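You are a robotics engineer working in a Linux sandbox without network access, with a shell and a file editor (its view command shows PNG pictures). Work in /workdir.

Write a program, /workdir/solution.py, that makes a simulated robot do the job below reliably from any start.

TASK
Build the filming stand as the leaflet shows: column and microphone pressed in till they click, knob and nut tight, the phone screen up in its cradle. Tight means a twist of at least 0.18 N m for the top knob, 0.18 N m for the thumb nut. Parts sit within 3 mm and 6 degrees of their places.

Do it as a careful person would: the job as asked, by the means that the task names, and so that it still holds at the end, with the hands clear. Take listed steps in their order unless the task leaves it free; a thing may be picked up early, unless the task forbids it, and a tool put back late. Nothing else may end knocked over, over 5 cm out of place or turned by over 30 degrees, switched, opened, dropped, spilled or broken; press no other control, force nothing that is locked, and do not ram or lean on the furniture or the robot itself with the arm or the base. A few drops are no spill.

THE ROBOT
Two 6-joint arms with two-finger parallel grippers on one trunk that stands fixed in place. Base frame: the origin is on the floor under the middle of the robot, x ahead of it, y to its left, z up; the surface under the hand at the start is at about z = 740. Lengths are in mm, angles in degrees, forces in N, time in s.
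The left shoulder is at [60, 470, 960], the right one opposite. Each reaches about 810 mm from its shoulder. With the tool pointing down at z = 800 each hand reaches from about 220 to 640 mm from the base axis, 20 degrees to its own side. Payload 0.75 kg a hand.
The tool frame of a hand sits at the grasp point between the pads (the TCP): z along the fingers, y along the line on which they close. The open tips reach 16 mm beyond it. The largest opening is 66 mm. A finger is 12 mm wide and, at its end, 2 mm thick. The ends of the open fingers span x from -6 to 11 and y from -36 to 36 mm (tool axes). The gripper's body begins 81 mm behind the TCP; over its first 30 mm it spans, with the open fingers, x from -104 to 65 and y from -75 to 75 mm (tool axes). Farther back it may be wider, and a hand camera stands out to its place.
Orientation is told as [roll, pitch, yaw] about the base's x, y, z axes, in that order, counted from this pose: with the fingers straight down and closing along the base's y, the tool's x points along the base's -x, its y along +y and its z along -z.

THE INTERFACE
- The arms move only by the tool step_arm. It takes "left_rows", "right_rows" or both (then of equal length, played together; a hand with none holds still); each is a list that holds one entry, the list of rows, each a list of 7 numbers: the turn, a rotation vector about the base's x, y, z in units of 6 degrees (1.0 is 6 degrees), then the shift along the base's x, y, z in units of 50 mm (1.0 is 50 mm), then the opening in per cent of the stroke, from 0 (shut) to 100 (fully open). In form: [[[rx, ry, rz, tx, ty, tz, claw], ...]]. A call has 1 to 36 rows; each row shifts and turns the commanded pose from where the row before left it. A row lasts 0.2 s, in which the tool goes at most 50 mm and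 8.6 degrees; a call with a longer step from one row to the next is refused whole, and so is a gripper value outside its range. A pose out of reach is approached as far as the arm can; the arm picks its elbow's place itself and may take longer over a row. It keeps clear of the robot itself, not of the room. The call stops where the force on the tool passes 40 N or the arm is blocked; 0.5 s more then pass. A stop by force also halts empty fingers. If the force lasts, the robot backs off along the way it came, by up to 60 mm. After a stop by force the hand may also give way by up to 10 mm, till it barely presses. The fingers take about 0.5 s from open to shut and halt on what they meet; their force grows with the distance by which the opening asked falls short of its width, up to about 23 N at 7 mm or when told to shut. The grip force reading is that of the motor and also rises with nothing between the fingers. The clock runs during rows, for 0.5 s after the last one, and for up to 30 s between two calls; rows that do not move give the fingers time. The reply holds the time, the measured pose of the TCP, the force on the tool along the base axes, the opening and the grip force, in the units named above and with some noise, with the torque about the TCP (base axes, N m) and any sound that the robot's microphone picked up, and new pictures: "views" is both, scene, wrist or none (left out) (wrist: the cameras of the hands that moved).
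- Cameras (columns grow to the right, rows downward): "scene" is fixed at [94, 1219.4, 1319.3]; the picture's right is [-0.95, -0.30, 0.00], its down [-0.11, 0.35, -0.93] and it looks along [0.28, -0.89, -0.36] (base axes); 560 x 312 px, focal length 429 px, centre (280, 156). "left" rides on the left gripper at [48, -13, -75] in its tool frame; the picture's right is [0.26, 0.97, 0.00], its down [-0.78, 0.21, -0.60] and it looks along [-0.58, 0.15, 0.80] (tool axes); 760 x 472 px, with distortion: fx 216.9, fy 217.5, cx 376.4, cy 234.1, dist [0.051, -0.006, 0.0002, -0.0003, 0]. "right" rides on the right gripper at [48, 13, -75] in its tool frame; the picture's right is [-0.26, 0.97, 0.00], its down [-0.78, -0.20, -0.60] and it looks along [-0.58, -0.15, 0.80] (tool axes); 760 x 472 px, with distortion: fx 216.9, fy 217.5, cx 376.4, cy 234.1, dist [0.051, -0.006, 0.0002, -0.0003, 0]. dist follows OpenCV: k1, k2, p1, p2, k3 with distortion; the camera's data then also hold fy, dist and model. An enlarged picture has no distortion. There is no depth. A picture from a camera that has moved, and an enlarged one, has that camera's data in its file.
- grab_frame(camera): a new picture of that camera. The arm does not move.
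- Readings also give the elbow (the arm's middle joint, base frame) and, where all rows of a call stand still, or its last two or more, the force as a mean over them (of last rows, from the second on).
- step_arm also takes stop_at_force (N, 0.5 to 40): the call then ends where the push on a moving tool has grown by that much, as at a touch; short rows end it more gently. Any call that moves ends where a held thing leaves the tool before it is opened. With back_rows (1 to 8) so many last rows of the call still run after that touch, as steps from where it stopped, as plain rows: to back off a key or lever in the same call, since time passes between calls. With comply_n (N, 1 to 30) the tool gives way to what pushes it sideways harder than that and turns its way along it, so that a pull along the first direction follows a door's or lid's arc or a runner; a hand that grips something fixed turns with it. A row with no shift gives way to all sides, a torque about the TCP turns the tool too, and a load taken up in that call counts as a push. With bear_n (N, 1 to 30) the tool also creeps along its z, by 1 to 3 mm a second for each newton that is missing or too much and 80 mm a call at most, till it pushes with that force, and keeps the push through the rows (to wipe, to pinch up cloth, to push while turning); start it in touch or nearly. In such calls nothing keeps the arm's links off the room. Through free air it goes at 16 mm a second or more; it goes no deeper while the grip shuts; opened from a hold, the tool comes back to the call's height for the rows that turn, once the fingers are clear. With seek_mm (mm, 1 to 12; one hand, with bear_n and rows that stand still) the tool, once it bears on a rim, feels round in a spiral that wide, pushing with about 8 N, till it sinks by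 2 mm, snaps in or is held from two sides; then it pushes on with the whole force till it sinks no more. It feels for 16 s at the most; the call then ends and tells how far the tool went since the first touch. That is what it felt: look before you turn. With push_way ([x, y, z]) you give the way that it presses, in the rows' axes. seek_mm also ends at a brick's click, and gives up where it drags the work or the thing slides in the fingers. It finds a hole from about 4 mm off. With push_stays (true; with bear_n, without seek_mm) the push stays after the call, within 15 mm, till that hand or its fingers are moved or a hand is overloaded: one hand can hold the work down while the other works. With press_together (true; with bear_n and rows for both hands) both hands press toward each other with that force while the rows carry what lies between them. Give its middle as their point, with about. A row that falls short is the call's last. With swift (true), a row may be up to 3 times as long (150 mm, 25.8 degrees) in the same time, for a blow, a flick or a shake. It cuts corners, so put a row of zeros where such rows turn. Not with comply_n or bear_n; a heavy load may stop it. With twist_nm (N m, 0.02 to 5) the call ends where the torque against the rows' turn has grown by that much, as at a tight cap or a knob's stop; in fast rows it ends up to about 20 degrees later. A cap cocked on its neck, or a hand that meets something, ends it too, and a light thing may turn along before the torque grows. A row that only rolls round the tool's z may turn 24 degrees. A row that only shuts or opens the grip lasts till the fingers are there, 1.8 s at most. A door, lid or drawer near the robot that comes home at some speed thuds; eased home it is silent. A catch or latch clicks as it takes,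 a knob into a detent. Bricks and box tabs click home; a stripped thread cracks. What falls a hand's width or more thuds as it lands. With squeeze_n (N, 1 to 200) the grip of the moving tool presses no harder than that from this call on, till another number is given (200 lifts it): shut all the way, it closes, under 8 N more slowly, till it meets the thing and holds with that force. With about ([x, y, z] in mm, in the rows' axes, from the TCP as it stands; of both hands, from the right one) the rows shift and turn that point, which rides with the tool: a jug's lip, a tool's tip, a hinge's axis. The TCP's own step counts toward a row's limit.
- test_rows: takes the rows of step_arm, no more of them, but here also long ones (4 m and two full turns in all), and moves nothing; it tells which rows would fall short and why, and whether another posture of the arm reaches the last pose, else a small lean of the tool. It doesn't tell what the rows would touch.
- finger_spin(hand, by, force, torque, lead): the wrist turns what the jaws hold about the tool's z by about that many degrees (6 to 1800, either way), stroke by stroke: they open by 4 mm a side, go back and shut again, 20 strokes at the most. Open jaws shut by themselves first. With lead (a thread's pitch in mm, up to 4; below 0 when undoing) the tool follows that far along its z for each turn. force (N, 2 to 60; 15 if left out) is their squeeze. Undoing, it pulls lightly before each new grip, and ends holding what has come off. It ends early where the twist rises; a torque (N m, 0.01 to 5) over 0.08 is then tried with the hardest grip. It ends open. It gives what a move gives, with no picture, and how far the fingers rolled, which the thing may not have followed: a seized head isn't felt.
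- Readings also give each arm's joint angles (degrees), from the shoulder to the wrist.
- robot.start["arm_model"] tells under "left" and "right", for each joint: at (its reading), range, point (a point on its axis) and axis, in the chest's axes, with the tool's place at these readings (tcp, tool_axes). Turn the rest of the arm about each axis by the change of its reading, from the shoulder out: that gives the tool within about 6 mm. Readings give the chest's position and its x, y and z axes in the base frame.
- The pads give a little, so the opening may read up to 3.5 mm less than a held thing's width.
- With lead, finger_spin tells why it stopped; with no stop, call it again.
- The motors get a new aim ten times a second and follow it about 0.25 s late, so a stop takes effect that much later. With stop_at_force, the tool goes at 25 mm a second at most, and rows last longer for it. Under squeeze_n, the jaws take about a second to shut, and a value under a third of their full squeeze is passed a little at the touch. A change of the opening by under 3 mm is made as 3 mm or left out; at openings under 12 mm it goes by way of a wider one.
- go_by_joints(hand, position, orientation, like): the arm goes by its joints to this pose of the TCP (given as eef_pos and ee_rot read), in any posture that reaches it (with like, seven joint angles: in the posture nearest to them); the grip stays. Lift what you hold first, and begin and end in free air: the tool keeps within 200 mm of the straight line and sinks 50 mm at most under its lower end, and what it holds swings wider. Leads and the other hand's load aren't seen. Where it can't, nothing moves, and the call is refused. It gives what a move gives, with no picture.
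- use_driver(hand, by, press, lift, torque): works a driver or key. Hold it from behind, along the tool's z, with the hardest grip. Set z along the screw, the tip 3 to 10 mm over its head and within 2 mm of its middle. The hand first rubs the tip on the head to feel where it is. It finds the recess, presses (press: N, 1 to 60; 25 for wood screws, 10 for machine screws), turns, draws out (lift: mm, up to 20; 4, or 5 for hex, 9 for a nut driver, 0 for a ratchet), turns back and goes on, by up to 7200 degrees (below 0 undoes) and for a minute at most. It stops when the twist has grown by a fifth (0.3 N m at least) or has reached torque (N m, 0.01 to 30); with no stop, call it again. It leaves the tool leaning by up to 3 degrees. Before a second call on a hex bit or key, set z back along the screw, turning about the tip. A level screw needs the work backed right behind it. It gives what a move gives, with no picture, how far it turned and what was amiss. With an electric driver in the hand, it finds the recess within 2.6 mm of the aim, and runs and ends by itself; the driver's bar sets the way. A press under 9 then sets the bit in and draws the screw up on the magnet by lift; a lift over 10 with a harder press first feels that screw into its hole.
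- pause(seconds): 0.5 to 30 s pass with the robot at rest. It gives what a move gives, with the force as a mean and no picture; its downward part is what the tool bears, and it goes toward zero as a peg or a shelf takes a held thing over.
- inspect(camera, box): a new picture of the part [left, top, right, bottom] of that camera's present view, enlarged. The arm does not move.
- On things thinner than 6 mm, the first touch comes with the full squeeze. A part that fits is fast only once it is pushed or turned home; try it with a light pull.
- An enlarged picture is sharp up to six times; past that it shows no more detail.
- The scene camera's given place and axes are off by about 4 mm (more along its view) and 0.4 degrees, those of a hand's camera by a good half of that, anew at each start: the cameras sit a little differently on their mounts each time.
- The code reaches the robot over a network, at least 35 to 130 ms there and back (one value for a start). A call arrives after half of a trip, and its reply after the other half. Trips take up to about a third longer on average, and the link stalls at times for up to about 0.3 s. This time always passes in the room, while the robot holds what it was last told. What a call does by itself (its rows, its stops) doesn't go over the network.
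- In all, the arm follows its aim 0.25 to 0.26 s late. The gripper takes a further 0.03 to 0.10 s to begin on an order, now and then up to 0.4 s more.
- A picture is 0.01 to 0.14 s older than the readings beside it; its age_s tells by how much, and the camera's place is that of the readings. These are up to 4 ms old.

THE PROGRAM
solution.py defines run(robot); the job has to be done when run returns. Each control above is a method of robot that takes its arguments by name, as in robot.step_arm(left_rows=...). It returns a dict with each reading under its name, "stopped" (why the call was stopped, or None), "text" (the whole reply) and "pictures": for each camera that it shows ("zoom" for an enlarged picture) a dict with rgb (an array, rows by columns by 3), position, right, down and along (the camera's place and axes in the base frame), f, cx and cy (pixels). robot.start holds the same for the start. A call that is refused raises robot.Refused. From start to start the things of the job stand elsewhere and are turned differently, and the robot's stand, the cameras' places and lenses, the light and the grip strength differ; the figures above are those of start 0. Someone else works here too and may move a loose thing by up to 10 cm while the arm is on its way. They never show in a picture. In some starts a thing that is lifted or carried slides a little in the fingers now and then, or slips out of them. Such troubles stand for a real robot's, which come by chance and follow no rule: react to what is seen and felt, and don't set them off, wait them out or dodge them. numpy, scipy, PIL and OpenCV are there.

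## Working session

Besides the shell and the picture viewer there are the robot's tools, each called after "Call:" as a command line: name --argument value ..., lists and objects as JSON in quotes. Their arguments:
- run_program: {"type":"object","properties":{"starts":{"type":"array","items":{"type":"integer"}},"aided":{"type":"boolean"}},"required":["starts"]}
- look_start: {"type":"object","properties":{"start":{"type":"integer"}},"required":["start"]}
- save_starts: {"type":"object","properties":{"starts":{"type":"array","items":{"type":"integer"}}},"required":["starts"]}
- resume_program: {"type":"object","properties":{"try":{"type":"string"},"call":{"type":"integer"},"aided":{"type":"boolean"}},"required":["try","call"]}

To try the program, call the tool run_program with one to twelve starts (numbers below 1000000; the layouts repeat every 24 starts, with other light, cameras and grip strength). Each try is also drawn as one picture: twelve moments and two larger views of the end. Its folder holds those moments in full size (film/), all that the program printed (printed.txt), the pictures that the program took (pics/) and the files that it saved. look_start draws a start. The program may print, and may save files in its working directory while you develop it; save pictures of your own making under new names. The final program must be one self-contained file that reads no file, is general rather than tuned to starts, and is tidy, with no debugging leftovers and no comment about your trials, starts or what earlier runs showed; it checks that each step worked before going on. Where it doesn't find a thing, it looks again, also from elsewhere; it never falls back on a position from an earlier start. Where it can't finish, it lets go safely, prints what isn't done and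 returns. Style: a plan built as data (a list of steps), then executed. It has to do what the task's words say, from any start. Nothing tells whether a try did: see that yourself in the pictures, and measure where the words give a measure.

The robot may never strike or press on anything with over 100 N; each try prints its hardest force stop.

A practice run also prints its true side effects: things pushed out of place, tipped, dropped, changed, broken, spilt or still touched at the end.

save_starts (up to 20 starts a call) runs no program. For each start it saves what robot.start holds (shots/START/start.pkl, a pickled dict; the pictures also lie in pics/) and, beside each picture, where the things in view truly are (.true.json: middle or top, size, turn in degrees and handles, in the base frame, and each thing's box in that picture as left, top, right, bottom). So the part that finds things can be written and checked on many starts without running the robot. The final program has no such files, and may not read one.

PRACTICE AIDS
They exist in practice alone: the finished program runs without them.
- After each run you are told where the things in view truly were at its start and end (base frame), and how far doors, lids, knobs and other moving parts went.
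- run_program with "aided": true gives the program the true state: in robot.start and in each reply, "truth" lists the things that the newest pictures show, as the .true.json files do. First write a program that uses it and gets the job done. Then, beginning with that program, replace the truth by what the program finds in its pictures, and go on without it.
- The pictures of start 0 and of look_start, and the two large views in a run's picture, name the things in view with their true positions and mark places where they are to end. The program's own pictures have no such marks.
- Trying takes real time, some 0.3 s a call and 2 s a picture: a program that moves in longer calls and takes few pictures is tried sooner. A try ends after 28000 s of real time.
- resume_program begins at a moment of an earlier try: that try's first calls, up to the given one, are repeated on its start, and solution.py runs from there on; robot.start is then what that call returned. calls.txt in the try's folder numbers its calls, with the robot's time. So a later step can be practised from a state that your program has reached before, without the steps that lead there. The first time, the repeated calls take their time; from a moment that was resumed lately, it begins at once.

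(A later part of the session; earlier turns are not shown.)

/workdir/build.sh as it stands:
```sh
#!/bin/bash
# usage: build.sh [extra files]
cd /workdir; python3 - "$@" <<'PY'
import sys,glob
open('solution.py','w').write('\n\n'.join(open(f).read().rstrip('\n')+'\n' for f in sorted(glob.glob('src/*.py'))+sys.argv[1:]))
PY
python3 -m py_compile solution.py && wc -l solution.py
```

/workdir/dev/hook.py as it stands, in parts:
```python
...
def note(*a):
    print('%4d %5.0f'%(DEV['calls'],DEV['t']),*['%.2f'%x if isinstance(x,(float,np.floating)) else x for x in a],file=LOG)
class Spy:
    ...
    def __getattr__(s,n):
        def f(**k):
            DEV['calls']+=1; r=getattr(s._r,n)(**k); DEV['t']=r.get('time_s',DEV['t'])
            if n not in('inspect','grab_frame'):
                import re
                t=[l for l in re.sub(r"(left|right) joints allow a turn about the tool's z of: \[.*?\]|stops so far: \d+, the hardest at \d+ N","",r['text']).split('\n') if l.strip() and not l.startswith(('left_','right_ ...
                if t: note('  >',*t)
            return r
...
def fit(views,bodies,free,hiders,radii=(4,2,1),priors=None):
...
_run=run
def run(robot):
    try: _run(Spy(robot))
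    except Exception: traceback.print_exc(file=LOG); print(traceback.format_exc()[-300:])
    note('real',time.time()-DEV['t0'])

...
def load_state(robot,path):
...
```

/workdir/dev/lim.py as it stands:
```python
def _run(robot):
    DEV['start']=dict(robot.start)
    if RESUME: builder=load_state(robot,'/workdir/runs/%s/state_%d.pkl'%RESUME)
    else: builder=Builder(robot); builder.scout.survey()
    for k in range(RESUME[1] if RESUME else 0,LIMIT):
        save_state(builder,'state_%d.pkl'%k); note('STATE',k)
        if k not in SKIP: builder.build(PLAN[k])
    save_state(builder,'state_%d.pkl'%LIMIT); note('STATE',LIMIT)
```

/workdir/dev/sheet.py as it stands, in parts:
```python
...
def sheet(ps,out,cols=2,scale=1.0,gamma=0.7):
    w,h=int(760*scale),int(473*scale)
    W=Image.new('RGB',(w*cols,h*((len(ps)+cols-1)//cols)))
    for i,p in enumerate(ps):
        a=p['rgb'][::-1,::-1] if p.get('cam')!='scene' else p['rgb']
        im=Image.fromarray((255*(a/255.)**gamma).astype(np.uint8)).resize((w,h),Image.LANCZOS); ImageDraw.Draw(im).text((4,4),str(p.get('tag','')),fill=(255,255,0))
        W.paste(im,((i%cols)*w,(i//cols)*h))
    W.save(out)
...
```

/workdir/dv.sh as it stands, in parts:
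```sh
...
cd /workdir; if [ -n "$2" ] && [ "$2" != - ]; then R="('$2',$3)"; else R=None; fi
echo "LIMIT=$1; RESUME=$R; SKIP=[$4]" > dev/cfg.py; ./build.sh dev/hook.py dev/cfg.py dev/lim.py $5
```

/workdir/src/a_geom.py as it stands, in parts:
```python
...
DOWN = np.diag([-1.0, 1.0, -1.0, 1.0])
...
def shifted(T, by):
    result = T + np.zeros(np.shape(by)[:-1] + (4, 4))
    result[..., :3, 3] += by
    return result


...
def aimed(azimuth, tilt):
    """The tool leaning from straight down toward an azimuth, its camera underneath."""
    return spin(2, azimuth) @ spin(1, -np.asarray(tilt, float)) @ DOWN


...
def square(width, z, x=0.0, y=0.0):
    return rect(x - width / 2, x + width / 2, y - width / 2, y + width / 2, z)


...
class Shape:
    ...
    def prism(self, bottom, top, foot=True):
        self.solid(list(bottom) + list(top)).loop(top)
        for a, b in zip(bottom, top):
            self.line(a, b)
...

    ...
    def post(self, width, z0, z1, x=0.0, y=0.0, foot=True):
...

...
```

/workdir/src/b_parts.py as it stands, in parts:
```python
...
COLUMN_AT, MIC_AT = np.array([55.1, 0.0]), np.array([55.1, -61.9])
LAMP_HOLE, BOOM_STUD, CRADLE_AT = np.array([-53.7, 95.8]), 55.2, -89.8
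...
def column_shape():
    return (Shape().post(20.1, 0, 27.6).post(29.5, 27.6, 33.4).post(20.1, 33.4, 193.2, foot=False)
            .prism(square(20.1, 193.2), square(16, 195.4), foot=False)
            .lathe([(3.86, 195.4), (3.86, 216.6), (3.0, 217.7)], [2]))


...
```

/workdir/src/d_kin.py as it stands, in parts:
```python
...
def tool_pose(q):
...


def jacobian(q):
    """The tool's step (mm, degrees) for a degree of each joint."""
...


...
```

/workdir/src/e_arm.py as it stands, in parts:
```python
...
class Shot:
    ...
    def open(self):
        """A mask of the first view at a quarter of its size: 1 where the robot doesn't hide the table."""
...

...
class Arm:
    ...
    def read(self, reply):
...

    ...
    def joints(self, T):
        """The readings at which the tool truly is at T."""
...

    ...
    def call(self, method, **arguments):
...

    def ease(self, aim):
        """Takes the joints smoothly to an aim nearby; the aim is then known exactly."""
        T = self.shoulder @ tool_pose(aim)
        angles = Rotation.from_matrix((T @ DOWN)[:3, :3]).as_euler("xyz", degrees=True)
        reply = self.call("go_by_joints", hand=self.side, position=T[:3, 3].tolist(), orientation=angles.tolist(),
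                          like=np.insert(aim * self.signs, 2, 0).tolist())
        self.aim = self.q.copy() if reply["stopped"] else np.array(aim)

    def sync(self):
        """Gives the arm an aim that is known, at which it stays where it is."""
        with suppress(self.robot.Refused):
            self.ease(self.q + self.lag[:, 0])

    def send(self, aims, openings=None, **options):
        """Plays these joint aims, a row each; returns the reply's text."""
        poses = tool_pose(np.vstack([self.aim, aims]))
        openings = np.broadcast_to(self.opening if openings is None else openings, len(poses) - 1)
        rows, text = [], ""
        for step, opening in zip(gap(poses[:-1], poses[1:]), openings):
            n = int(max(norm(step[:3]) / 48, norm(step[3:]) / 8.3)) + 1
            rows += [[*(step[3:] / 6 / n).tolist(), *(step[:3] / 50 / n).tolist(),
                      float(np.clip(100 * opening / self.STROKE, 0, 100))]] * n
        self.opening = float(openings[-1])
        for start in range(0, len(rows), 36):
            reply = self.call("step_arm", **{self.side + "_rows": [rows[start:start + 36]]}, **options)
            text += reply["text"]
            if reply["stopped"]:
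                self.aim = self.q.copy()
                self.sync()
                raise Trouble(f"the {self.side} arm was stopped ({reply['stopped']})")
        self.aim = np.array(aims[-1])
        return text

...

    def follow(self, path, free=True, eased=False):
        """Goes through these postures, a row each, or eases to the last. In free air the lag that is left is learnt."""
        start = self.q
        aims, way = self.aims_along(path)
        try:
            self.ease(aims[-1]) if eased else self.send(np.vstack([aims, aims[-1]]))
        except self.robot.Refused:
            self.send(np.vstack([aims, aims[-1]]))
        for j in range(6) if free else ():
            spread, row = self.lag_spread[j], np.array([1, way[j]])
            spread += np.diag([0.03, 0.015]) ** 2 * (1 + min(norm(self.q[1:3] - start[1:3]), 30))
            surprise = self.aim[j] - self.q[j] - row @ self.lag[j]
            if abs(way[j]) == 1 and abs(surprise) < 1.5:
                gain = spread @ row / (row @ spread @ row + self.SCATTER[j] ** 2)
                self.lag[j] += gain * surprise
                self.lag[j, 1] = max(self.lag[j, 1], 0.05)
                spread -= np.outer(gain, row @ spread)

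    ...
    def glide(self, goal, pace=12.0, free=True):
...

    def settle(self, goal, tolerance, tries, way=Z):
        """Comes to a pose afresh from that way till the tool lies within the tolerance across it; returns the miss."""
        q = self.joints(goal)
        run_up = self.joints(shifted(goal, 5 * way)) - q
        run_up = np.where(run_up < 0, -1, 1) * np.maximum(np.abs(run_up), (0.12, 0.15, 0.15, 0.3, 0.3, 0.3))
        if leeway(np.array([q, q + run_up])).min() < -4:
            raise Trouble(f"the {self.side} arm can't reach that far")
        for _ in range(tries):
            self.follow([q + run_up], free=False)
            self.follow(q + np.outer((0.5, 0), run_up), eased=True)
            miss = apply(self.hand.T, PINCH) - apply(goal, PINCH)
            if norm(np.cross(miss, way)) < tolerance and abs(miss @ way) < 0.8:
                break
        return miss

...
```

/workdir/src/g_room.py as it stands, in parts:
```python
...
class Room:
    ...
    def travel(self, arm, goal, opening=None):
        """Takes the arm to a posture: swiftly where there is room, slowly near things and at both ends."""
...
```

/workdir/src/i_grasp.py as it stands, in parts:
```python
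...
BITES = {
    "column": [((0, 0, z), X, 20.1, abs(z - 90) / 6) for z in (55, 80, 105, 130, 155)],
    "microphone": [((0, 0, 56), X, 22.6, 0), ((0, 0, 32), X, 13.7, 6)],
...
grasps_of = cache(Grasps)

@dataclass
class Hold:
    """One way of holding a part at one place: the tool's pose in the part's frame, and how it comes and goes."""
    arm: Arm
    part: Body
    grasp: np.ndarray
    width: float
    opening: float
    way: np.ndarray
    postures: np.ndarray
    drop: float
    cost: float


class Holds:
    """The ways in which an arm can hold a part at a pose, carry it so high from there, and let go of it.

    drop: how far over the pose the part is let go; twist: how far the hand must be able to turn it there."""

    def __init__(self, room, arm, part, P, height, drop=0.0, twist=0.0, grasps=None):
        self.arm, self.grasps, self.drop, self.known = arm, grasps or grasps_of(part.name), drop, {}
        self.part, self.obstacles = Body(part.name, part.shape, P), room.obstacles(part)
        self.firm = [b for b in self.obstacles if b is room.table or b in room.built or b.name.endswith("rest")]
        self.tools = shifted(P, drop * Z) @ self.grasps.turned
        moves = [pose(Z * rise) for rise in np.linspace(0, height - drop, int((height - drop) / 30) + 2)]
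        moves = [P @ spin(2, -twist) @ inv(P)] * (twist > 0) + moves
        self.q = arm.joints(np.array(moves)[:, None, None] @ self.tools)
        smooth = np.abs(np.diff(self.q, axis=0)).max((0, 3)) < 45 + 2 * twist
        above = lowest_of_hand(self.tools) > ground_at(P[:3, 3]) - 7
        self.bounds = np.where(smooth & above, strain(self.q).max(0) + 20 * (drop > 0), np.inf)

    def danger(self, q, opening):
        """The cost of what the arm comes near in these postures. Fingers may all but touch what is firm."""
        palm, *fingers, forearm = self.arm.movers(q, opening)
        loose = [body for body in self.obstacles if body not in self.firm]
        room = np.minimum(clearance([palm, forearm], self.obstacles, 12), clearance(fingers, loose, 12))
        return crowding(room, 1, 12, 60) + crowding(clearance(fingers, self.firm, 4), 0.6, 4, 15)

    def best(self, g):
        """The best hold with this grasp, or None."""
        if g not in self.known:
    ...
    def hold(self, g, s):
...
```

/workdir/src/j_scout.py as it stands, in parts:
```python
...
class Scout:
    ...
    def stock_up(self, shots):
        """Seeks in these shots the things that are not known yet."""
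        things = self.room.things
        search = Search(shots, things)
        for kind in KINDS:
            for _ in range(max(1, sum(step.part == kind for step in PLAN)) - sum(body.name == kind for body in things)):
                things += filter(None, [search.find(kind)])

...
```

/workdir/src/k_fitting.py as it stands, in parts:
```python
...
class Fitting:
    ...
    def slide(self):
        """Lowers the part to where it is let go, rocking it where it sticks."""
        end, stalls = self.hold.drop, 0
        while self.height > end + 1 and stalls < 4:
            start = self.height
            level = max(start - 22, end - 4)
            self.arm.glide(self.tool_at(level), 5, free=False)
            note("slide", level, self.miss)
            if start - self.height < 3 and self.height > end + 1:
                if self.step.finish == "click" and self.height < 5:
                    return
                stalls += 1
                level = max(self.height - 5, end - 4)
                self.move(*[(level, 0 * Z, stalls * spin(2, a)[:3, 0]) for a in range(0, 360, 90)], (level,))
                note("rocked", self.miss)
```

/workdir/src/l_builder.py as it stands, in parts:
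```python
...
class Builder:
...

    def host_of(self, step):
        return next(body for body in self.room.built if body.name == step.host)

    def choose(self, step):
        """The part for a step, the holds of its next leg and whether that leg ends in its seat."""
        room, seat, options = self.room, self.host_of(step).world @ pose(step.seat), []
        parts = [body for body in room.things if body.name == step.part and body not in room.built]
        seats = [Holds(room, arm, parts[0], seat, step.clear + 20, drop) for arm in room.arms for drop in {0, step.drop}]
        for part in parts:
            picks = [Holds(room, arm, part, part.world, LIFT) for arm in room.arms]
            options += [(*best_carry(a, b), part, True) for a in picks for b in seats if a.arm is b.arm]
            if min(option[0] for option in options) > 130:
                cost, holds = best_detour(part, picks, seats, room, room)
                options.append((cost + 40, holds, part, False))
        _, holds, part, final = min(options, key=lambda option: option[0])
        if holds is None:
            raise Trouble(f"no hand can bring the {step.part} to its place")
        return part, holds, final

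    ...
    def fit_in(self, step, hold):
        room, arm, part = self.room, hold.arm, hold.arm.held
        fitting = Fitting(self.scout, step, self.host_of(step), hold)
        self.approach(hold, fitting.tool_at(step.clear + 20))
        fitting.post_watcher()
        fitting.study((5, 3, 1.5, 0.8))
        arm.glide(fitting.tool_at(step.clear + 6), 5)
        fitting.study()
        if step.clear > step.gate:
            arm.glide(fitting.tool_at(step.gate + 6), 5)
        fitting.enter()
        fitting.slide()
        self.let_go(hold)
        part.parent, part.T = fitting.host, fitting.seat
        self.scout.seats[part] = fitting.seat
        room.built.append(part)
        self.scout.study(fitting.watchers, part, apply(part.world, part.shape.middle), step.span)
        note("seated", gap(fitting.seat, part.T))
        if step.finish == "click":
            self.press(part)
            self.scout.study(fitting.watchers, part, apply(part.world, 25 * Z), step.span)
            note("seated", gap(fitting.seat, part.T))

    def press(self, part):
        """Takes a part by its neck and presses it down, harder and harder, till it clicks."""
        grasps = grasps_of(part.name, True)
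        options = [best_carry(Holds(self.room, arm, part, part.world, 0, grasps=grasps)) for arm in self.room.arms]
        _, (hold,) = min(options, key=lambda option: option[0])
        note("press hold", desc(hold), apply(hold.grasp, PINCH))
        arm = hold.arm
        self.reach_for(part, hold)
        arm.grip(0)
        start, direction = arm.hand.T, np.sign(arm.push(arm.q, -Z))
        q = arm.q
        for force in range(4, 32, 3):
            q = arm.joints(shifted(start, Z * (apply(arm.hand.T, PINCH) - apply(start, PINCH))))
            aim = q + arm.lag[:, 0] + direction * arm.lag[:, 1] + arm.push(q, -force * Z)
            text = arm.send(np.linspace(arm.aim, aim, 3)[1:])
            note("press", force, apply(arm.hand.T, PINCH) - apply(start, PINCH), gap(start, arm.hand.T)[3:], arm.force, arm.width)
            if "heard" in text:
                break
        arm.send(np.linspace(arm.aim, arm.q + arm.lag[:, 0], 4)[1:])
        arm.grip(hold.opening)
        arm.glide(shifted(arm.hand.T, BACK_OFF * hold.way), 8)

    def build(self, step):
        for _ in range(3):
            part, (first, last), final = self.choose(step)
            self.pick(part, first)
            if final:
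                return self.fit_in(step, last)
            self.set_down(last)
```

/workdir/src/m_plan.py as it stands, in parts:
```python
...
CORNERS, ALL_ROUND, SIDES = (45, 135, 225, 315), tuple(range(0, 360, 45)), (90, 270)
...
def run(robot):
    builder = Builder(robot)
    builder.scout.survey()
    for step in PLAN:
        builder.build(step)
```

```bash
cd /workdir && cut -c1-230 runs/019_start5/log.txt | head -24; echo; cut -c1-230 runs/019_start4/log.txt | tail -n +3| head -52
```

```text
  34    58 stock_up base[-15   0   0] yoke[ 35 348   0] boom[-12 270   0] cradl[-144  169    0] phone[ -90 -200   12] colum[ 100 -165    0] colum[  98 -311   18] lamp[  87 -233    1] lamp[  19 -320    1] long [-149 -107    0] shor
  34    58 STATE 0
  34    58 choose ===== column [  98. -311.   18.] r46u az64 c15 | r48u az100 c1 [ 0.  0. 55.] False
  36    89 fit001 look_at column 0.82/369 | column[ 0.4  1.3  0.7  0.1  0.7 -0.2]
  40    94 grip 0 23.50
  42    96 fit002 look_at_load column 0.84/237 | column[-1.9  0.1 -2.8  0.1  4.4 -1. ]
  44   101 fit003 look_at_load column 0.18/59 | column[ 0.7  1.3  0.4 -0.3 -1.2  0.6]
  48   111 grip 40.10 40.60
  50   114 fit004 look_at column 0.36/120 | column[-2.9 -1.  -2.4  0.7  2.4 -4.5]
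  50   114 choose ===== column [ -26. -162.   27.] l42u az-80 c0 | l50^ az-0 c0 [ 0.  0. 80.] True
  51   121   > heard: thud
  53   125 fit005 look_at column 0.24/76 | column[ 2.3  0.2 -0.6 -0.2  0.4  1.1]
  53   125 TROUBLE the column is not where it was
Traceback (most recent call last):
  File "solution.py", line 2074, in run
    try: _run(Spy(robot))
         ~~~~^^^^^^^^^^^^
  File "solution.py", line 2101, in _run
    if k not in SKIP: builder.build(PLAN[k])
                      ~~~~~~~~~~~~~^^^^^^^^^
  File "solution.py", line 1955, in build
    self.pick(part, first)
    ~~~~~~~~~^^^^^^^^^^^^^
  File "solution.py", line 1874, in pick

  34    58 choose ===== column [ 221. -389.    8.] r8^ az-31 c0 | r80u az90 c0 [ 0.  0. 80.] True
  36    92 fit001 look_at column 0.99/379 | column[-0.1 -0.   1.8 -0.7 -0.1 -0.1]
  43   100 settle [-0.22  0.7  -0.45]
  44   100 grip 0 19.20
  46   102 fit002 look_at_load column 0.97/314 | column[-0.7  0.8  0.4 -1.2  0.1 -0.4]
  50   116 fit003 study column 0.96/498 base 0.89/681 | base[-0.3  0.2  0.  -0.   0.   0.2] hand[ 0.2 -0.6 -1.   0.1 -0.1 -0.3] hand[0.  0.5 0.3 0.2 0.  0.3] column[-0.1 -0.   0.3  0.3 -0.1  0.1]
  53   118 fit004 study column 0.93/528 base 0.88/652 | 
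  60   125 settle [-0.3  -0.32 -0.26]
  61   127 dipped [-0.91 -0.76 26.02 -4.89  4.48  0.09] 27.60
  62   128 drawn [ 0.14  1.54 23.52 -4.91  5.79 -0.1 ]
  63   130 enter 0 [0.71 0.71 0.  ] sank 7.14 [ 0.59  2.09 20.46  0.04 -0.27 -0.01]
  64   132 slide -1.54 [ 1.07  3.92 10.61  1.01  0.38 -0.13]
  65   134 slide -4 [0.96 3.54 7.54 1.22 0.55 0.07]
  66   135 slide -4 [0.94 3.56 7.54 1.24 0.57 0.08]
  67   138 rocked [ 0.25  1.02  2.72  0.13 -0.17  0.1 ]
  68   139 slide -4 [0.47 1.86 2.41 0.62 0.21 0.08]
  70   142 grip 40.10 40.30
  73   144 fit005 study base 0.95/403 column 0.82/371 | hand[ 0.7 -0.5 -0.  -0.   0.  -0.1] hand[-0.5  0.3 -0.3 -0.2  0.   0.1] column[ 0.4  0.1  1.  -0.   0.4  0.7]
  73   144 seated [ 0.45  0.1   1.03 -0.02  0.44  0.7 ]
  73   144 press hold r50^ az1 c0 [ 0.  0. 42.]
  77   161 fit006 look_at column 0.94/282 | column[-0.3 -1.4  2.4 -0.1  0.3 -1.8]
  84   169 settle [-0.42 -1.31 -0.05]
  85   170 grip 0 19.50
  86   171 press 4 [-0.35 -0.89 -0.6 ] [ 0.65  1.11 -0.66] [7.2 5.8 8.4] 19.50
  87   172 press 7 [-0.28 -1.   -0.71] [ 1.    1.78 -0.8 ] [ 6.6  3.2 14.4] 19.50
  88   173 press 10 [-0.41 -1.12 -0.82] [ 1.63  2.4  -1.13] [ 9.2  5.2 16.7] 19.50
  89   174 press 13 [-0.96 -1.45 -1.17] [ 2.38  3.24 -1.59] [12.1  8.6 19.3] 19.50
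  90   175 press 16 [-1.8  -1.7  -2.07] [ 2.94  3.81 -2.07] [13.9 10.1 23.4] 19.80
  91   176 press 19 [-2.04 -1.99 -2.28] [ 3.31  4.46 -2.17] [16.1  9.9 29.4] 20.00
  92   177 press 22 [-2.17 -2.11 -2.48] [ 3.64  5.03 -2.38] [14.4  8.1 36.2] 20.00
  93   178   > stopped in row 2 (right hand): the force on the tool passed its limit at 44 N (the readings are from after the stop); the commanded pose is now the measured one
  94   178 TROUBLE the right arm was stopped (stopped in row 2 (right hand): the force on the tool passed its limit at 44 N (the readings are from after the stop); the commanded pose is now the measured one)
Traceback (most recent call last):
  File "solution.py", line 2074, in run
    try: _run(Spy(robot))
         ~~~~^^^^^^^^^^^^
  File "solution.py", line 2101, in _run
    if k not in SKIP: builder.build(PLAN[k])
                      ~~~~~~~~~~~~~^^^^^^^^^
  File "solution.py", line 1957, in build
    return self.fit_in(step, last)
           ~~~~~~~~~~~^^^^^^^^^^^^
  File "solution.py", line 1926, in fit_in
    self.press(part)
    ~~~~~~~~~~^^^^^^
  File "solution.py", line 1944, in press
    text = arm.send(np.linspace(arm.aim, aim, 3)[1:])
  File "solution.py", line 927, in send
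    raise Trouble(f"the {self.side} arm was stopped ({reply['stopped']})")
<run_path>.Trouble: the right arm was stopped (stopped in row 2 (right hand): the force on the tool passed its limit at 44 N (the readings are from after the stop); the commanded pose is now the measured one)
  94   178 real 237.51
```

```bash
cd /workdir && cat > dev/fs.py <<'EOF'
import sys,cv2,numpy as np
# fs.py RUN n n n ... [cols] : tile fit overlays
run=sys.argv[1]; ims=[]
for a in sys.argv[2:]:
    im=cv2.imread(f'/workdir/runs/{run}/fits/{int(a):03d}.jpg') if a.isdigit() else cv2.imread(f'/workdir/runs/{run}/{a}')
    ims+=[im[:,:im.shape[1]//2],im[:,im.shape[1]//2:]] if im.shape[1]>1200 and a.isdigit() else [im]
ims=[cv2.resize(i,(570,354),interpolation=cv2.INTER_AREA) for i in ims]
while len(ims)%2: ims.append(0*ims[0])
cv2.imwrite('/workdir/dev/sheet.png',np.vstack([np.hstack(ims[i:i+2]) for i in range(0,len(ims),2)]))
EOF
python3 dev/fs.py 019_start5 1 2 3 4; ls runs/019_start5/film; grep "fit0" runs/019_start0/log.txt | awk '$1>=36 && $1<=62 || $1>=322 && $1<=380' | cut -c1-250
```

```text
00_0s.png
01_8s.png
02_19s.png
03_34s.png
04_42s.png
05_49s.png
06_55s.png
07_89s.png
08_95s.png
09_109s.png
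10_121s.png
11_125s.png
  36    87 fit001 look_at column 0.89/285 | column[ 0.6  0.6  0.2 -1.9 -3.7 -0.1]
  44    96 fit002 look_at_load column 0.92/197 | column[-0.4  0.4 -1.7 -1.3 -0.4  0.6]
  48   109 fit003 study column 0.89/337 base 0.91/836 | base[-0.4  0.3  0.  -0.  -0.   0. ] hand[ 0.2 -0.9 -1.4  0.1  0.  -0.1] hand[0.2 0.5 0.2 0.1 0.1 0.1] column[-0.5  0.2  0.1  0.2  0.1  0. ]
  51   111 fit004 study column 0.92/361 base 0.90/827 | 
 322   474 fit037 study column 0.92/418 short  1.00/20 yoke 0.90/597 long s 0.93/506 | base[ 0.2 -0.5  0.   0.  -0.   0.1] hand[-0.3  0.1 -0.3  0.  -0.1 -0.1] hand[ 0.2  0.3 -0.8 -0.   0.2  0.1] short [ 0.  -0.   0.3 -0.  -0.1 -0.2] long s[-0.2 -0.3 
 324   483 fit038 look_at boom 0.91/309 | boom[ 0.1 -0.6 -0.1 -0.2  0.9 -0.2]
 334   493 fit039 look_at_load boom 0.93/292 | boom[-1.4  0.5 -0.2 -0.3 -0.9 -1.7]
 340   511 fit040 study boom 0.99/347 column 0.79/232 long s 0.98/384 | base[ 0.5 -0.   0.   0.  -0.   0.1] hand[-0.8  0.5 -1.7 -0.1  0.1 -0.1] hand[ 0.3 -0.5 -0.6  0.   0.   0.2] long s[ 0.   0.2 -0.6  0.3 -0.1 -0. ]
 343   513 fit041 study boom 0.98/538 column 0.85/186 long s 0.96/279 | base[ 0.9 -0.3 -0.  -0.  -0.   0. ] hand[-0.9 -0.   0.3 -0.1 -0.  -0.1] hand[ 0.1  0.3 -0.1  0.2  0.2  0.1] boom[-0.   0.4  0.2 -0.7 -0.   0.7] long s[-0.  -0.1  0.3 -0.3 -0.1 -0
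 354   525 fit042 study boom 0.36/269 column 0.81/95 long s 0.99/174 | base[-0.6 -0.4  0.   0.   0.  -0.1] hand[ 0.7 -0.5 -0.3  0.2 -0.2 -0.2] hand[-0.2  0.9  0.3 -0.2  0.1  0.2] boom[ 1.5  1.8 -0.3  0.1  0.9 -3.8] long s[-0.   0.1  0.1  0.2  0.1  0.
 377   560 fit043 study column 0.81/121 long s 0.96/108 boom 0.71/746 | base[ 0.   0.4  0.  -0.  -0.   0.2] hand[-0.2  0.6 -0.4 -0.9  0.   0.6] hand[ 0.2 -0.9 -0.4  0.9  0.1 -0.5] long s[-0.3 -0.   0.3  0.2  0.5  0. ] boom[ 0.  -0.4  1.   0.4 -2.8 -0
 380   570 fit044 look_at washer 0.97/191 | washer[0.1 0.4 0.6 0.5 0.8 0. ]
```

View /workdir/dev/sheet.png

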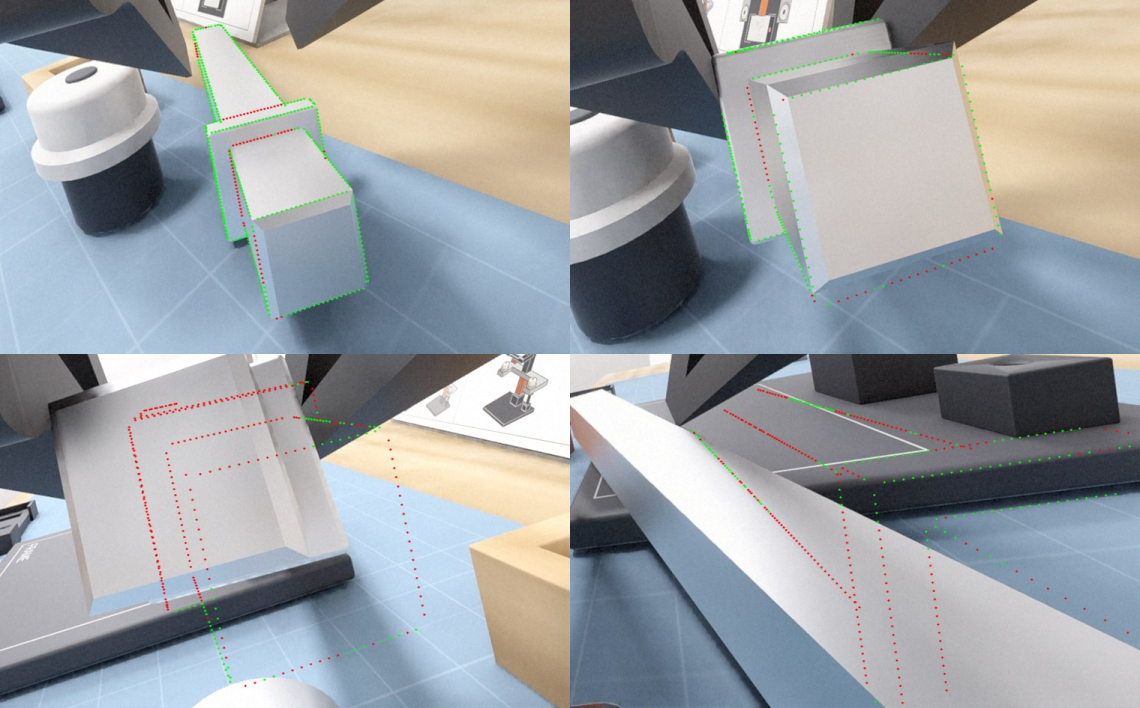

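```bash
cd /workdir && python3 dev/fs.py 019_start0 41 42 43; awk '$1>=343 && $1<=352' runs/019_start0/log.txt | cut -c1-150
```

```text
 343   513 fit041 study boom 0.98/538 column 0.85/186 long s 0.96/279 | base[ 0.9 -0.3 -0.  -0.  -0.   0. ] hand[-0.9 -0.   0.3 -0.1 -0.  -0.1] hand[ 
 350   521 settle [ 2.23  4.79 -3.48]
 351   523 enter 0 None sank 1.95 [ 4.44 -2.88 11.45 -1.57 -1.24 -0.08]
```

View /workdir/dev/sheet.png

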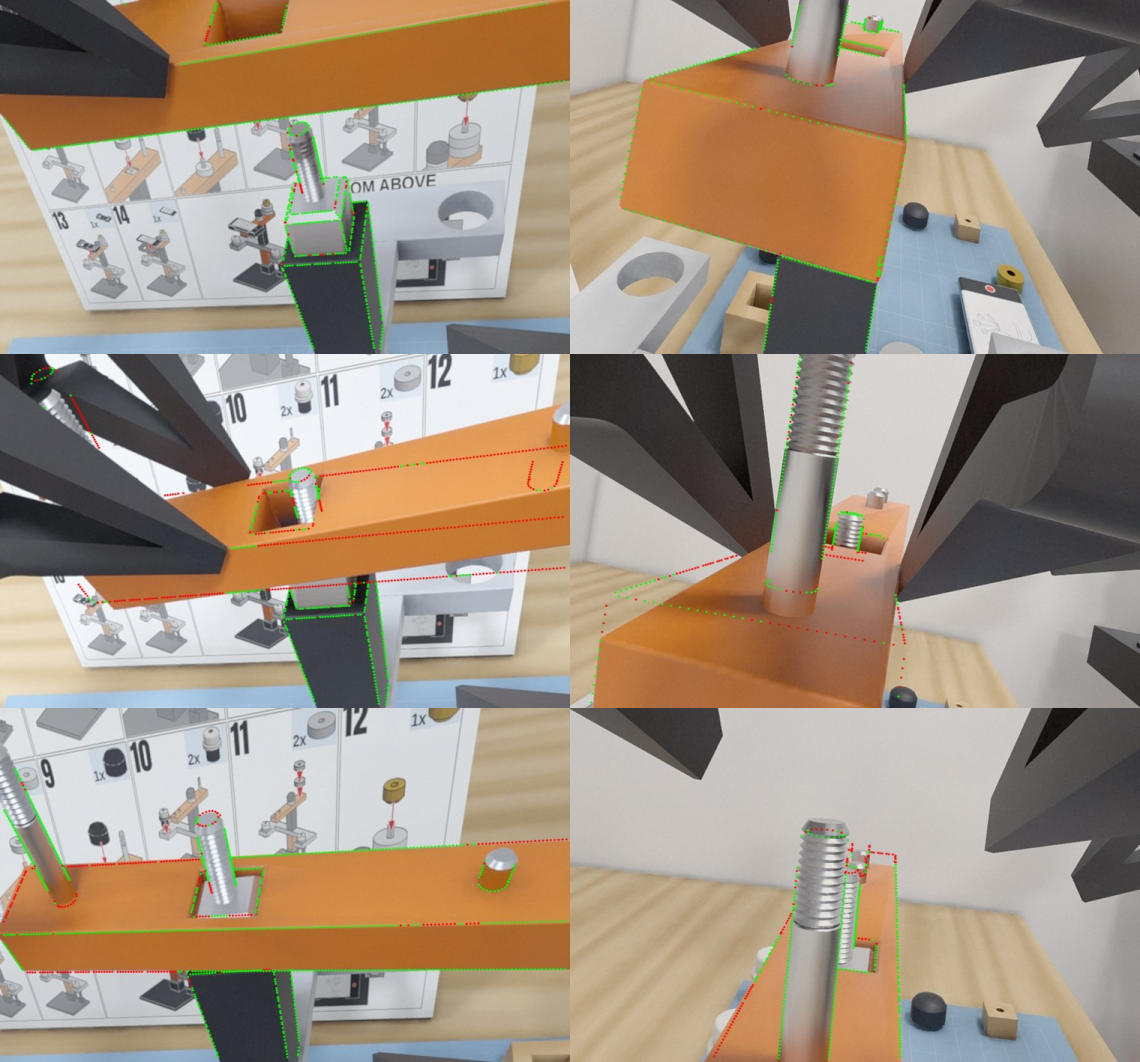

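```bash
cd /workdir && awk '$1>=51 && $1<=74' runs/019_start0/log.txt | cut -c1-200; sed -n '52,63p;344,353p' runs/019_start0/calls.txt | cut -c1-220; grep settle runs/019_start0/log.txt | awk '{$2="";print}' | tr '\n' ';' | tr -s ' '
```

```text
  51   111 fit004 study column 0.92/361 base 0.90/827 | 
  58   118 settle [  0.63  -3.77 -10.35]
  59   120 dipped [ 2.04 -3.53 20.2   4.06 -4.57 -0.11] 27.60
  60   121 drawn [ 1.81 -2.13 20.58  5.27 -4.57 -0.66]
  61   124 enter 0 [-0.71 -0.71  0.  ] sank -5.09 [-4.24  5.87 32.69  0.46 -0.8   1.09]
  64   125 fit005 study column 0.92/360 base 0.60/546 | base[ 0.7  0.1 -0.  -0.   0.  -1.6] hand[-0.3  0.2  1.4 -0.4 -0.1 -0.1] hand[-0.5 -0.3  0.2  0.8 -0.   0.3] column[-1.7 -0.1  1.5  0.5  0.4  0. 
  71   132 settle [ 0.91 -0.03  4.3 ]
  72   134 dipped [ 2.86 -0.98 31.7  -4.42 -5.37  0.05] 27.60
  73   136 drawn [-0.13 -0.82 28.12 -5.25 -5.07 -0.15]
  74   138 enter 1 [-0.71  0.71  0.  ] sank -0.10 [ 1.44 -0.27 27.7   0.08 -0.49  0.01]
52 112.8 s step_arm
53 113.8 s step_arm
54 114.6 s go_by_joints
55 115.6 s step_arm
56 116.5 s go_by_joints
57 117.5 s step_arm
58 118.3 s go_by_joints
59 119.7 s step_arm
60 121.3 s step_arm
61 123.9 s step_arm
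62 125.1 s step_arm
63 125.2 s inspect
344 516.0 s step_arm
345 517.0 s step_arm
346 517.8 s go_by_joints
347 518.8 s step_arm
348 519.6 s go_by_joints
349 520.6 s step_arm
350 521.4 s go_by_joints
351 523.2 s step_arm
352 524.6 s step_arm
353 524.7 s inspect
41 settle [ 0.03 0.74 -0.41];58 settle [ 0.63 -3.77 -10.35];71 settle [ 0.91 -0.03 4.3 ];83 settle [-0.11 0.02 2.03];94 settle [-0.26 -0.7 1. ];129 settle [5.57 0.84 9.83];147 settle [-0.74 0.61 -0.5 ];167 settle [ 2.91 2.64 13.72];188 settle [-0.25 0.12 0.99];206 settle [-0.16 -0.1 -4.12];246 settle [ 6.27 -0.59 11.41];262 settle [-0.25 0.4 0.02];283 settle [ 0.62 -3.82 9.31];299 settle [ 0.92 -0.45 -1.89];310 settle [-0.2 0.34 -1.05];331 settle [-1.28 2.98 8.21];350 settle [ 2.23 4.79 -3.48];361 settle [ 2.06 4.47 -5.43];385 settle [-0.23 -0.59 0.01];402 settle [0. 0.4 0.15];
```

```bash
cd /workdir && cat > dev/x5.py <<'EOF'
def _run(robot):
    b=load_state(robot,'/workdir/runs/019_start0/state_0.pkl'); arm=b.room.arms[0]
    goal=shifted(aimed(75,55),(0,-150,200)); q=arm.joints(goal); b.room.travel(arm,q)
    for _ in range(3):
        arm.glide(shifted(goal,20*Z),6); arm.glide(goal,4)
    note('lag',arm.lag.T.ravel(),'q',q)
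    for up in (3,5,7,9,12,16,25,5,5):
        run=arm.joints(shifted(goal,up*Z))-q; run=np.where(run<0,-1,1)*np.maximum(np.abs(run),(0.12,0.15,0.15,0.3,0.3,0.3))
        arm.follow([q+run],free=False); a=arm.q-q-run; t=DEV['t']
        arm.follow(q+np.outer((0.5,0),run),free=False,eased=True); m=arm.hand.T[:3,3]-goal[:3,3]; e=arm.q-q; t=DEV['t']-t
        arm.follow(q+np.outer((1,2,2,1,0.5,0),run),free=False)
        note(up,'runup err',a,'eased',e,m,'%.1fs'%t,'rows after',arm.hand.T[:3,3]-goal[:3,3])
EOF
./build.sh dev/hook.py dev/x5.py
```

```text
2103 solution.py
```

Call:
resume_program --try "019_start0" --call 34

```text
start 0: the program ran to its end; ended at 107 s after 34 calls; force stops 0; side effects: none; picture: runs/020_start0/film.png
truly, at the start (base frame, mm): short spacer middle [423.0, 122.0, 773.0], turned -163.0 degrees; long spacer middle [383.0, 22.0, 783.0], turned -8.0 degrees; lamp yoke middle [625.0, 328.0, 754.0], turned 90.0 degrees; spot lamp middle [634.0, -249.0, 769.0], turned -109.0 degrees; spot lamp middle [630.0, -358.0, 769.0], turned -91.0 degrees; camera boom middle [503.0, 255.0, 774.0], turned 0.0 degrees; thick washer middle [544.0, -369.0, 750.0], turned 93.0 degrees; counterweight middle [503.0, -154.0, 752.0], turned 10.0 degrees; counterweight middle [551.0, -256.0, 752.0], turned -65.0 degrees; phone cradle middle [381.0, 343.0, 753.0], turned 91.0 degrees; phone middle [425.0, -195.0, 762.0], turned -90.0 degrees; square column middle [567.0, -157.0, 759.0], turned -122.0 degrees; top knob middle [488.0, -359.0, 758.0], turned -180.0 degrees; thumb nut middle [395.0, -282.0, 754.0], turned 101.0 degrees; microphone middle [498.0, -300.0, 756.0], turned -12.0 degrees; stand base middle [500.0, 5.0,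 767.0], turned -90.0 degrees
truly, at the end (base frame, mm): short spacer middle [423.0, 122.0, 773.0], turned -163.0 degrees; long spacer middle [383.0, 22.0, 783.0], turned -8.0 degrees; lamp yoke middle [625.0, 328.0, 754.0], turned 90.0 degrees; spot lamp middle [634.0, -249.0, 769.0], turned -109.0 degrees; spot lamp middle [630.0, -358.0, 769.0], turned -91.0 degrees; camera boom middle [503.0, 255.0, 774.0], turned 0.0 degrees; thick washer middle [544.0, -369.0, 750.0], turned 93.0 degrees; counterweight middle [503.0, -154.0, 752.0], turned 10.0 degrees; counterweight middle [551.0, -256.0, 752.0], turned -65.0 degrees; phone cradle middle [381.0, 343.0, 753.0], turned 91.0 degrees; phone middle [425.0, -195.0, 762.0], turned -90.0 degrees; square column middle [567.0, -157.0, 759.0], turned -122.0 degrees; top knob middle [488.0, -359.0, 758.0], turned -180.0 degrees; thumb nut middle [395.0, -282.0, 754.0], turned 101.0 degrees; microphone middle [498.0, -300.0, 756.0], turned -12.0 degrees; stand base middle [500.0, 5.0, 767.0], turned -90.0 degrees
```

```bash
cd /workdir && cut -c1-220 runs/020_start0/log.txt
```

```text
  41    72 lag [ 0.03 -1.07 -0.51  0.25 -0.15  0.05  0.09  0.77  0.47  0.18  0.08  0.18] q [  23.56   25.78   93.08   64.52   45.07 -102.26]
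  44    76 3 runup err [-0.08  0.08  0.01 -0.   -0.27 -0.15] eased [ 0.06 -0.16  0.18  0.27 -0.26 -0.18] [-0.02  0.2   0.77] 0.8s rows after [-0.44  0.99 -0.32]
  47    80 5 runup err [-0.    0.02 -0.4  -0.41  0.09  0.73] eased [ 0.08 -0.04 -0.02  0.2  -0.13 -0.08] [0.19 0.82 0.89] 0.8s rows after [ 0.16 -0.33 -1.13]
  50    84 7 runup err [-0.12  0.15 -0.03  0.05 -0.32  0.13] eased [ 0.01 -0.04  0.01  0.12  0.07 -0.14] [-0.21  0.26  0.61] 0.9s rows after [ 0.26  0.77 -0.31]
  53    88 9 runup err [-0.01  0.38 -0.41 -0.25 -0.09  0.42] eased [ 0.06  0.16 -0.4  -0.21  0.29  0.3 ] [0.16 1.22 0.65] 0.8s rows after [ 0.11  0.1  -0.12]
  56    91 12 runup err [-0.12  0.21 -0.12  0.04 -0.04  0.01] eased [-0.01  0.07 -0.12  0.09  0.22 -0.12] [-0.1   0.48  0.33] 0.9s rows after [-0.66  0.03  1.44]
  59    95 16 runup err [-0.1  -0.07  0.03  0.06  0.13  0.1 ] eased [ 0.01 -0.03 -0.01 -0.05  0.01  0.16] [-0.13  0.07  0.2 ] 0.9s rows after [-0.34  1.49 -0.11]
  62    99 25 runup err [ 0.05  0.23 -0.17  0.   -0.25  0.23] eased [ 0.06 -0.06  0.14  0.32 -0.02 -0.62] [-0.69  0.64  0.3 ] 0.9s rows after [0.24 1.   0.4 ]
  65   103 5 runup err [-0.02  0.5  -0.51 -0.25 -0.11  0.19] eased [ 0.14  0.03 -0.16 -0.07 -0.15  0.3 ] [0.26 1.15 0.49] 0.9s rows after [-0.67  1.04 -0.61]
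  68   107 5 runup err [-0.01 -0.18  0.42  0.4  -0.34 -0.27] eased [ 0.1  -0.06  0.06 -0.11  0.01  0.05] [-0.94  0.6  -0.01] 0.9s rows after [0.16 0.63 0.75]
  68   107 real 52.93
```

```bash
cd /workdir && python3 - <<'EOF'
s=open('src/e_arm.py').read()
old=s[s.index("    def ease(self"):s.index("    def send(self")]
new='''    def sync(self):
        """In free air: gives the arm an aim that is known exactly, a little over where it is."""
        aim = self.q + self.lag[:, 0] - (0, 3, 0, 0, 0, 0)
        T = self.shoulder @ tool_pose(aim)
        angles = Rotation.from_matrix((T @ DOWN)[:3, :3]).as_euler("xyz", degrees=True)
        with suppress(self.robot.Refused):
            reply = self.call("go_by_joints", hand=self.side, position=T[:3, 3].tolist(), orientation=angles.tolist(),
                              like=np.insert(aim * self.signs, 2, 0).tolist())
            self.aim = self.q.copy() if reply["stopped"] else aim

'''
s=s.replace(old,new)
s=s.replace("""                self.aim = self.q.copy()
                self.sync()
""","""                self.aim = self.q.copy()
""")
s=s.replace('''    def follow(self, path, free=True, eased=False):
        """Goes through these postures, a row each, or eases to the last. In free air the lag that is left is learnt."""''','''    def follow(self, path, free=True):
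        """Goes through these postures, a row each. In free air the lag that is left is learnt."""''')
s=s.replace('''        try:
            self.ease(aims[-1]) if eased else self.send(np.vstack([aims, aims[-1]]))
        except self.robot.Refused:
            self.send(np.vstack([aims, aims[-1]]))
''','''        self.send(np.vstack([aims, aims[-1]]))
''')
s=s.replace("""            self.follow([q + run_up], free=False)
            self.follow(q + np.outer((0.5, 0), run_up), eased=True)
""","""            self.follow(q + np.outer((1, 1, 0.5, 0), run_up))
""")
open('src/e_arm.py','w').write(s)

s=open('src/b_parts.py').read()
s=s.replace("""    return (Shape().post(20.1, 0, 27.6).post(29.5, 27.6, 33.4).post(20.1, 33.4, 193.2, foot=False)
""","""    return (Shape().prism(square(17.1, 0), square(20.1, 1.5)).post(20.1, 1.5, 27.6, foot=False)
            .post(29.5, 27.6, 33.4).post(20.1, 33.4, 193.2, foot=False)
""")
open('src/b_parts.py','w').write(s)

s=open('src/i_grasp.py').read()
s=s.replace("""abs(z - 90) / 6) for z in (55, 80, 105, 130, 155)]""","""abs(z - 95) / 3) for z in (78, 95, 112)]""")
open('src/i_grasp.py','w').write(s)

s=open('src/m_plan.py').read()
old=s[s.index("@dataclass"):s.index("def run(")]
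new='''@dataclass
class Step:
    """An action with a part. To fit it is to bring it to its seat, a place in its host's frame.

    Coming down, it is free till clear mm over its seat and is guided from gate mm on. girth is half the width of the
    peg that it puts in (below 0: of the hole that it puts over a peg). It may be let go drop mm over its seat."""
    action: str
    part: str
    host: str = ""
    seat: tuple = ()
    gate: float = 0.0
    clear: float = 0.0
    girth: float = 0.0
    bearings: tuple = ALL_ROUND
    chamfered: bool = True
    drop: float = 0.0
    proud: float = 0.0
    span: float = 42.0


PLAN = [
    Step("fit", "column", "base", (*COLUMN_AT, 14), 27.6, 27.6, 14, CORNERS, False, proud=2.5),
    Step("press", "column"),
    Step("fit", "microphone", "base", (*MIC_AT, 15.8), 13.8, 13.8, 3, chamfered=False, proud=2.5),
    Step("press", "microphone"),
    Step("fit", "short spacer", "column", (0, 0, 33.8), 159.4, 184, -14, CORNERS, drop=45),
    Step("fit", "yoke", "column", (0, 0, 88.8), 104.4, 129, -14, CORNERS),
    Step("fit", "long spacer", "column", (0, 0, 104.8), 88.4, 113, -14, CORNERS, drop=35),
    Step("fit", "boom", "column", (0, 0, 179.8), 13.4, 38, -14, CORNERS),
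    Step("fit", "washer", "column", (0, 0, 195.8), 21.9, 21.9, -4, drop=9),
    Step("fit", "knob", "column", (0, 0, 204.8), 12.9, 12.9, -4),
    Step("tighten", "knob"),
    Step("fit", "lamp", "yoke", (LAMP_HOLE[0], -LAMP_HOLE[1], -8), 23.7, 23.7, 14.5, chamfered=False),
    Step("fit", "lamp", "yoke", (*LAMP_HOLE, -8), 23.7, 23.7, 14.5, chamfered=False),
    Step("fit", "weight", "boom", (BOOM_STUD, 0, 15.8), 40.2, 40.2, -4, drop=27),
    Step("fit", "weight", "boom", (BOOM_STUD, 0, 27.8), 28.2, 28.2, -4, drop=15),
    Step("fit", "nut", "boom", (BOOM_STUD, 0, 39.8), 16.2, 16.2, -4),
    Step("tighten", "nut"),
    Step("fit", "cradle", "boom", (CRADLE_AT, 0, 15.8), 5.7, 5.7, -4, SIDES, span=70),
    Step("fit", "phone", "cradle", (0, 0, 7.4), 6.9, 6.9, 25, (0, 180), span=70),
]


'''
s=s.replace(old,new).replace("builder.build(step)","builder.carry_out(step)")
open('src/m_plan.py','w').write(s)
s=open('src/j_scout.py').read()
s=s.replace("sum(step.part == kind for step in PLAN)",'sum(step.part == kind and step.action == "fit" for step in PLAN)')
open('src/j_scout.py','w').write(s)
s=open('src/k_fitting.py').read()
s=s.replace("""        end, stalls = self.hold.drop, 0""","""        end, stalls = self.hold.drop + self.step.proud, 0""").replace("""                if self.step.finish == "click" and self.height < 5:
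                    return
""","")
open('src/k_fitting.py','w').write(s)
s=open('src/l_builder.py').read()
old=s[s.index('        if step.finish == "click":'):s.index('        grasps = grasps_of(part.name, True)')]
s=s.replace(old,'''
    def press(self, step):
        """Takes a part by its neck and presses it down, harder and harder, till it clicks."""
        part = self.built(step.part)
''')
s=s.replace('''    def host_of(self, step):
        return next(body for body in self.room.built if body.name == step.host)''','''    def built(self, kind):
        return next(body for body in self.room.built if body.name == kind)''').replace("self.host_of(step)","self.built(step.host)")
s=s.replace("    def build(self, step):","    def carry_out(self, step):\n        getattr(self, step.action)(step)\n\n    def fit(self, step):")
s=s.replace("""arm.force, arm.width)
""","""arm.force, arm.width)
            J=jacobian(arm.q); R=np.eye(3); tq=np.degrees(J[:3].T@arm.force)/1000+J[3:].T@DEV['r'][arm.side+'_moment']; note('    d',arm.aim-arm.q,'tq',tq,'q',arm.q)
""")
open('src/l_builder.py','w').write(s)
s=open('dev/lim.py').read().replace("builder.build(","builder.carry_out(")
open('dev/lim.py','w').write(s)
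s=open('dev/hook.py').read().replace("DEV['t']=r.get('time_s',DEV['t'])","DEV['t']=r.get('time_s',DEV['t']); DEV['r']=r")
open('dev/hook.py','w').write(s)
EOF
./dv.sh 4
```

```text
2100 solution.py
```

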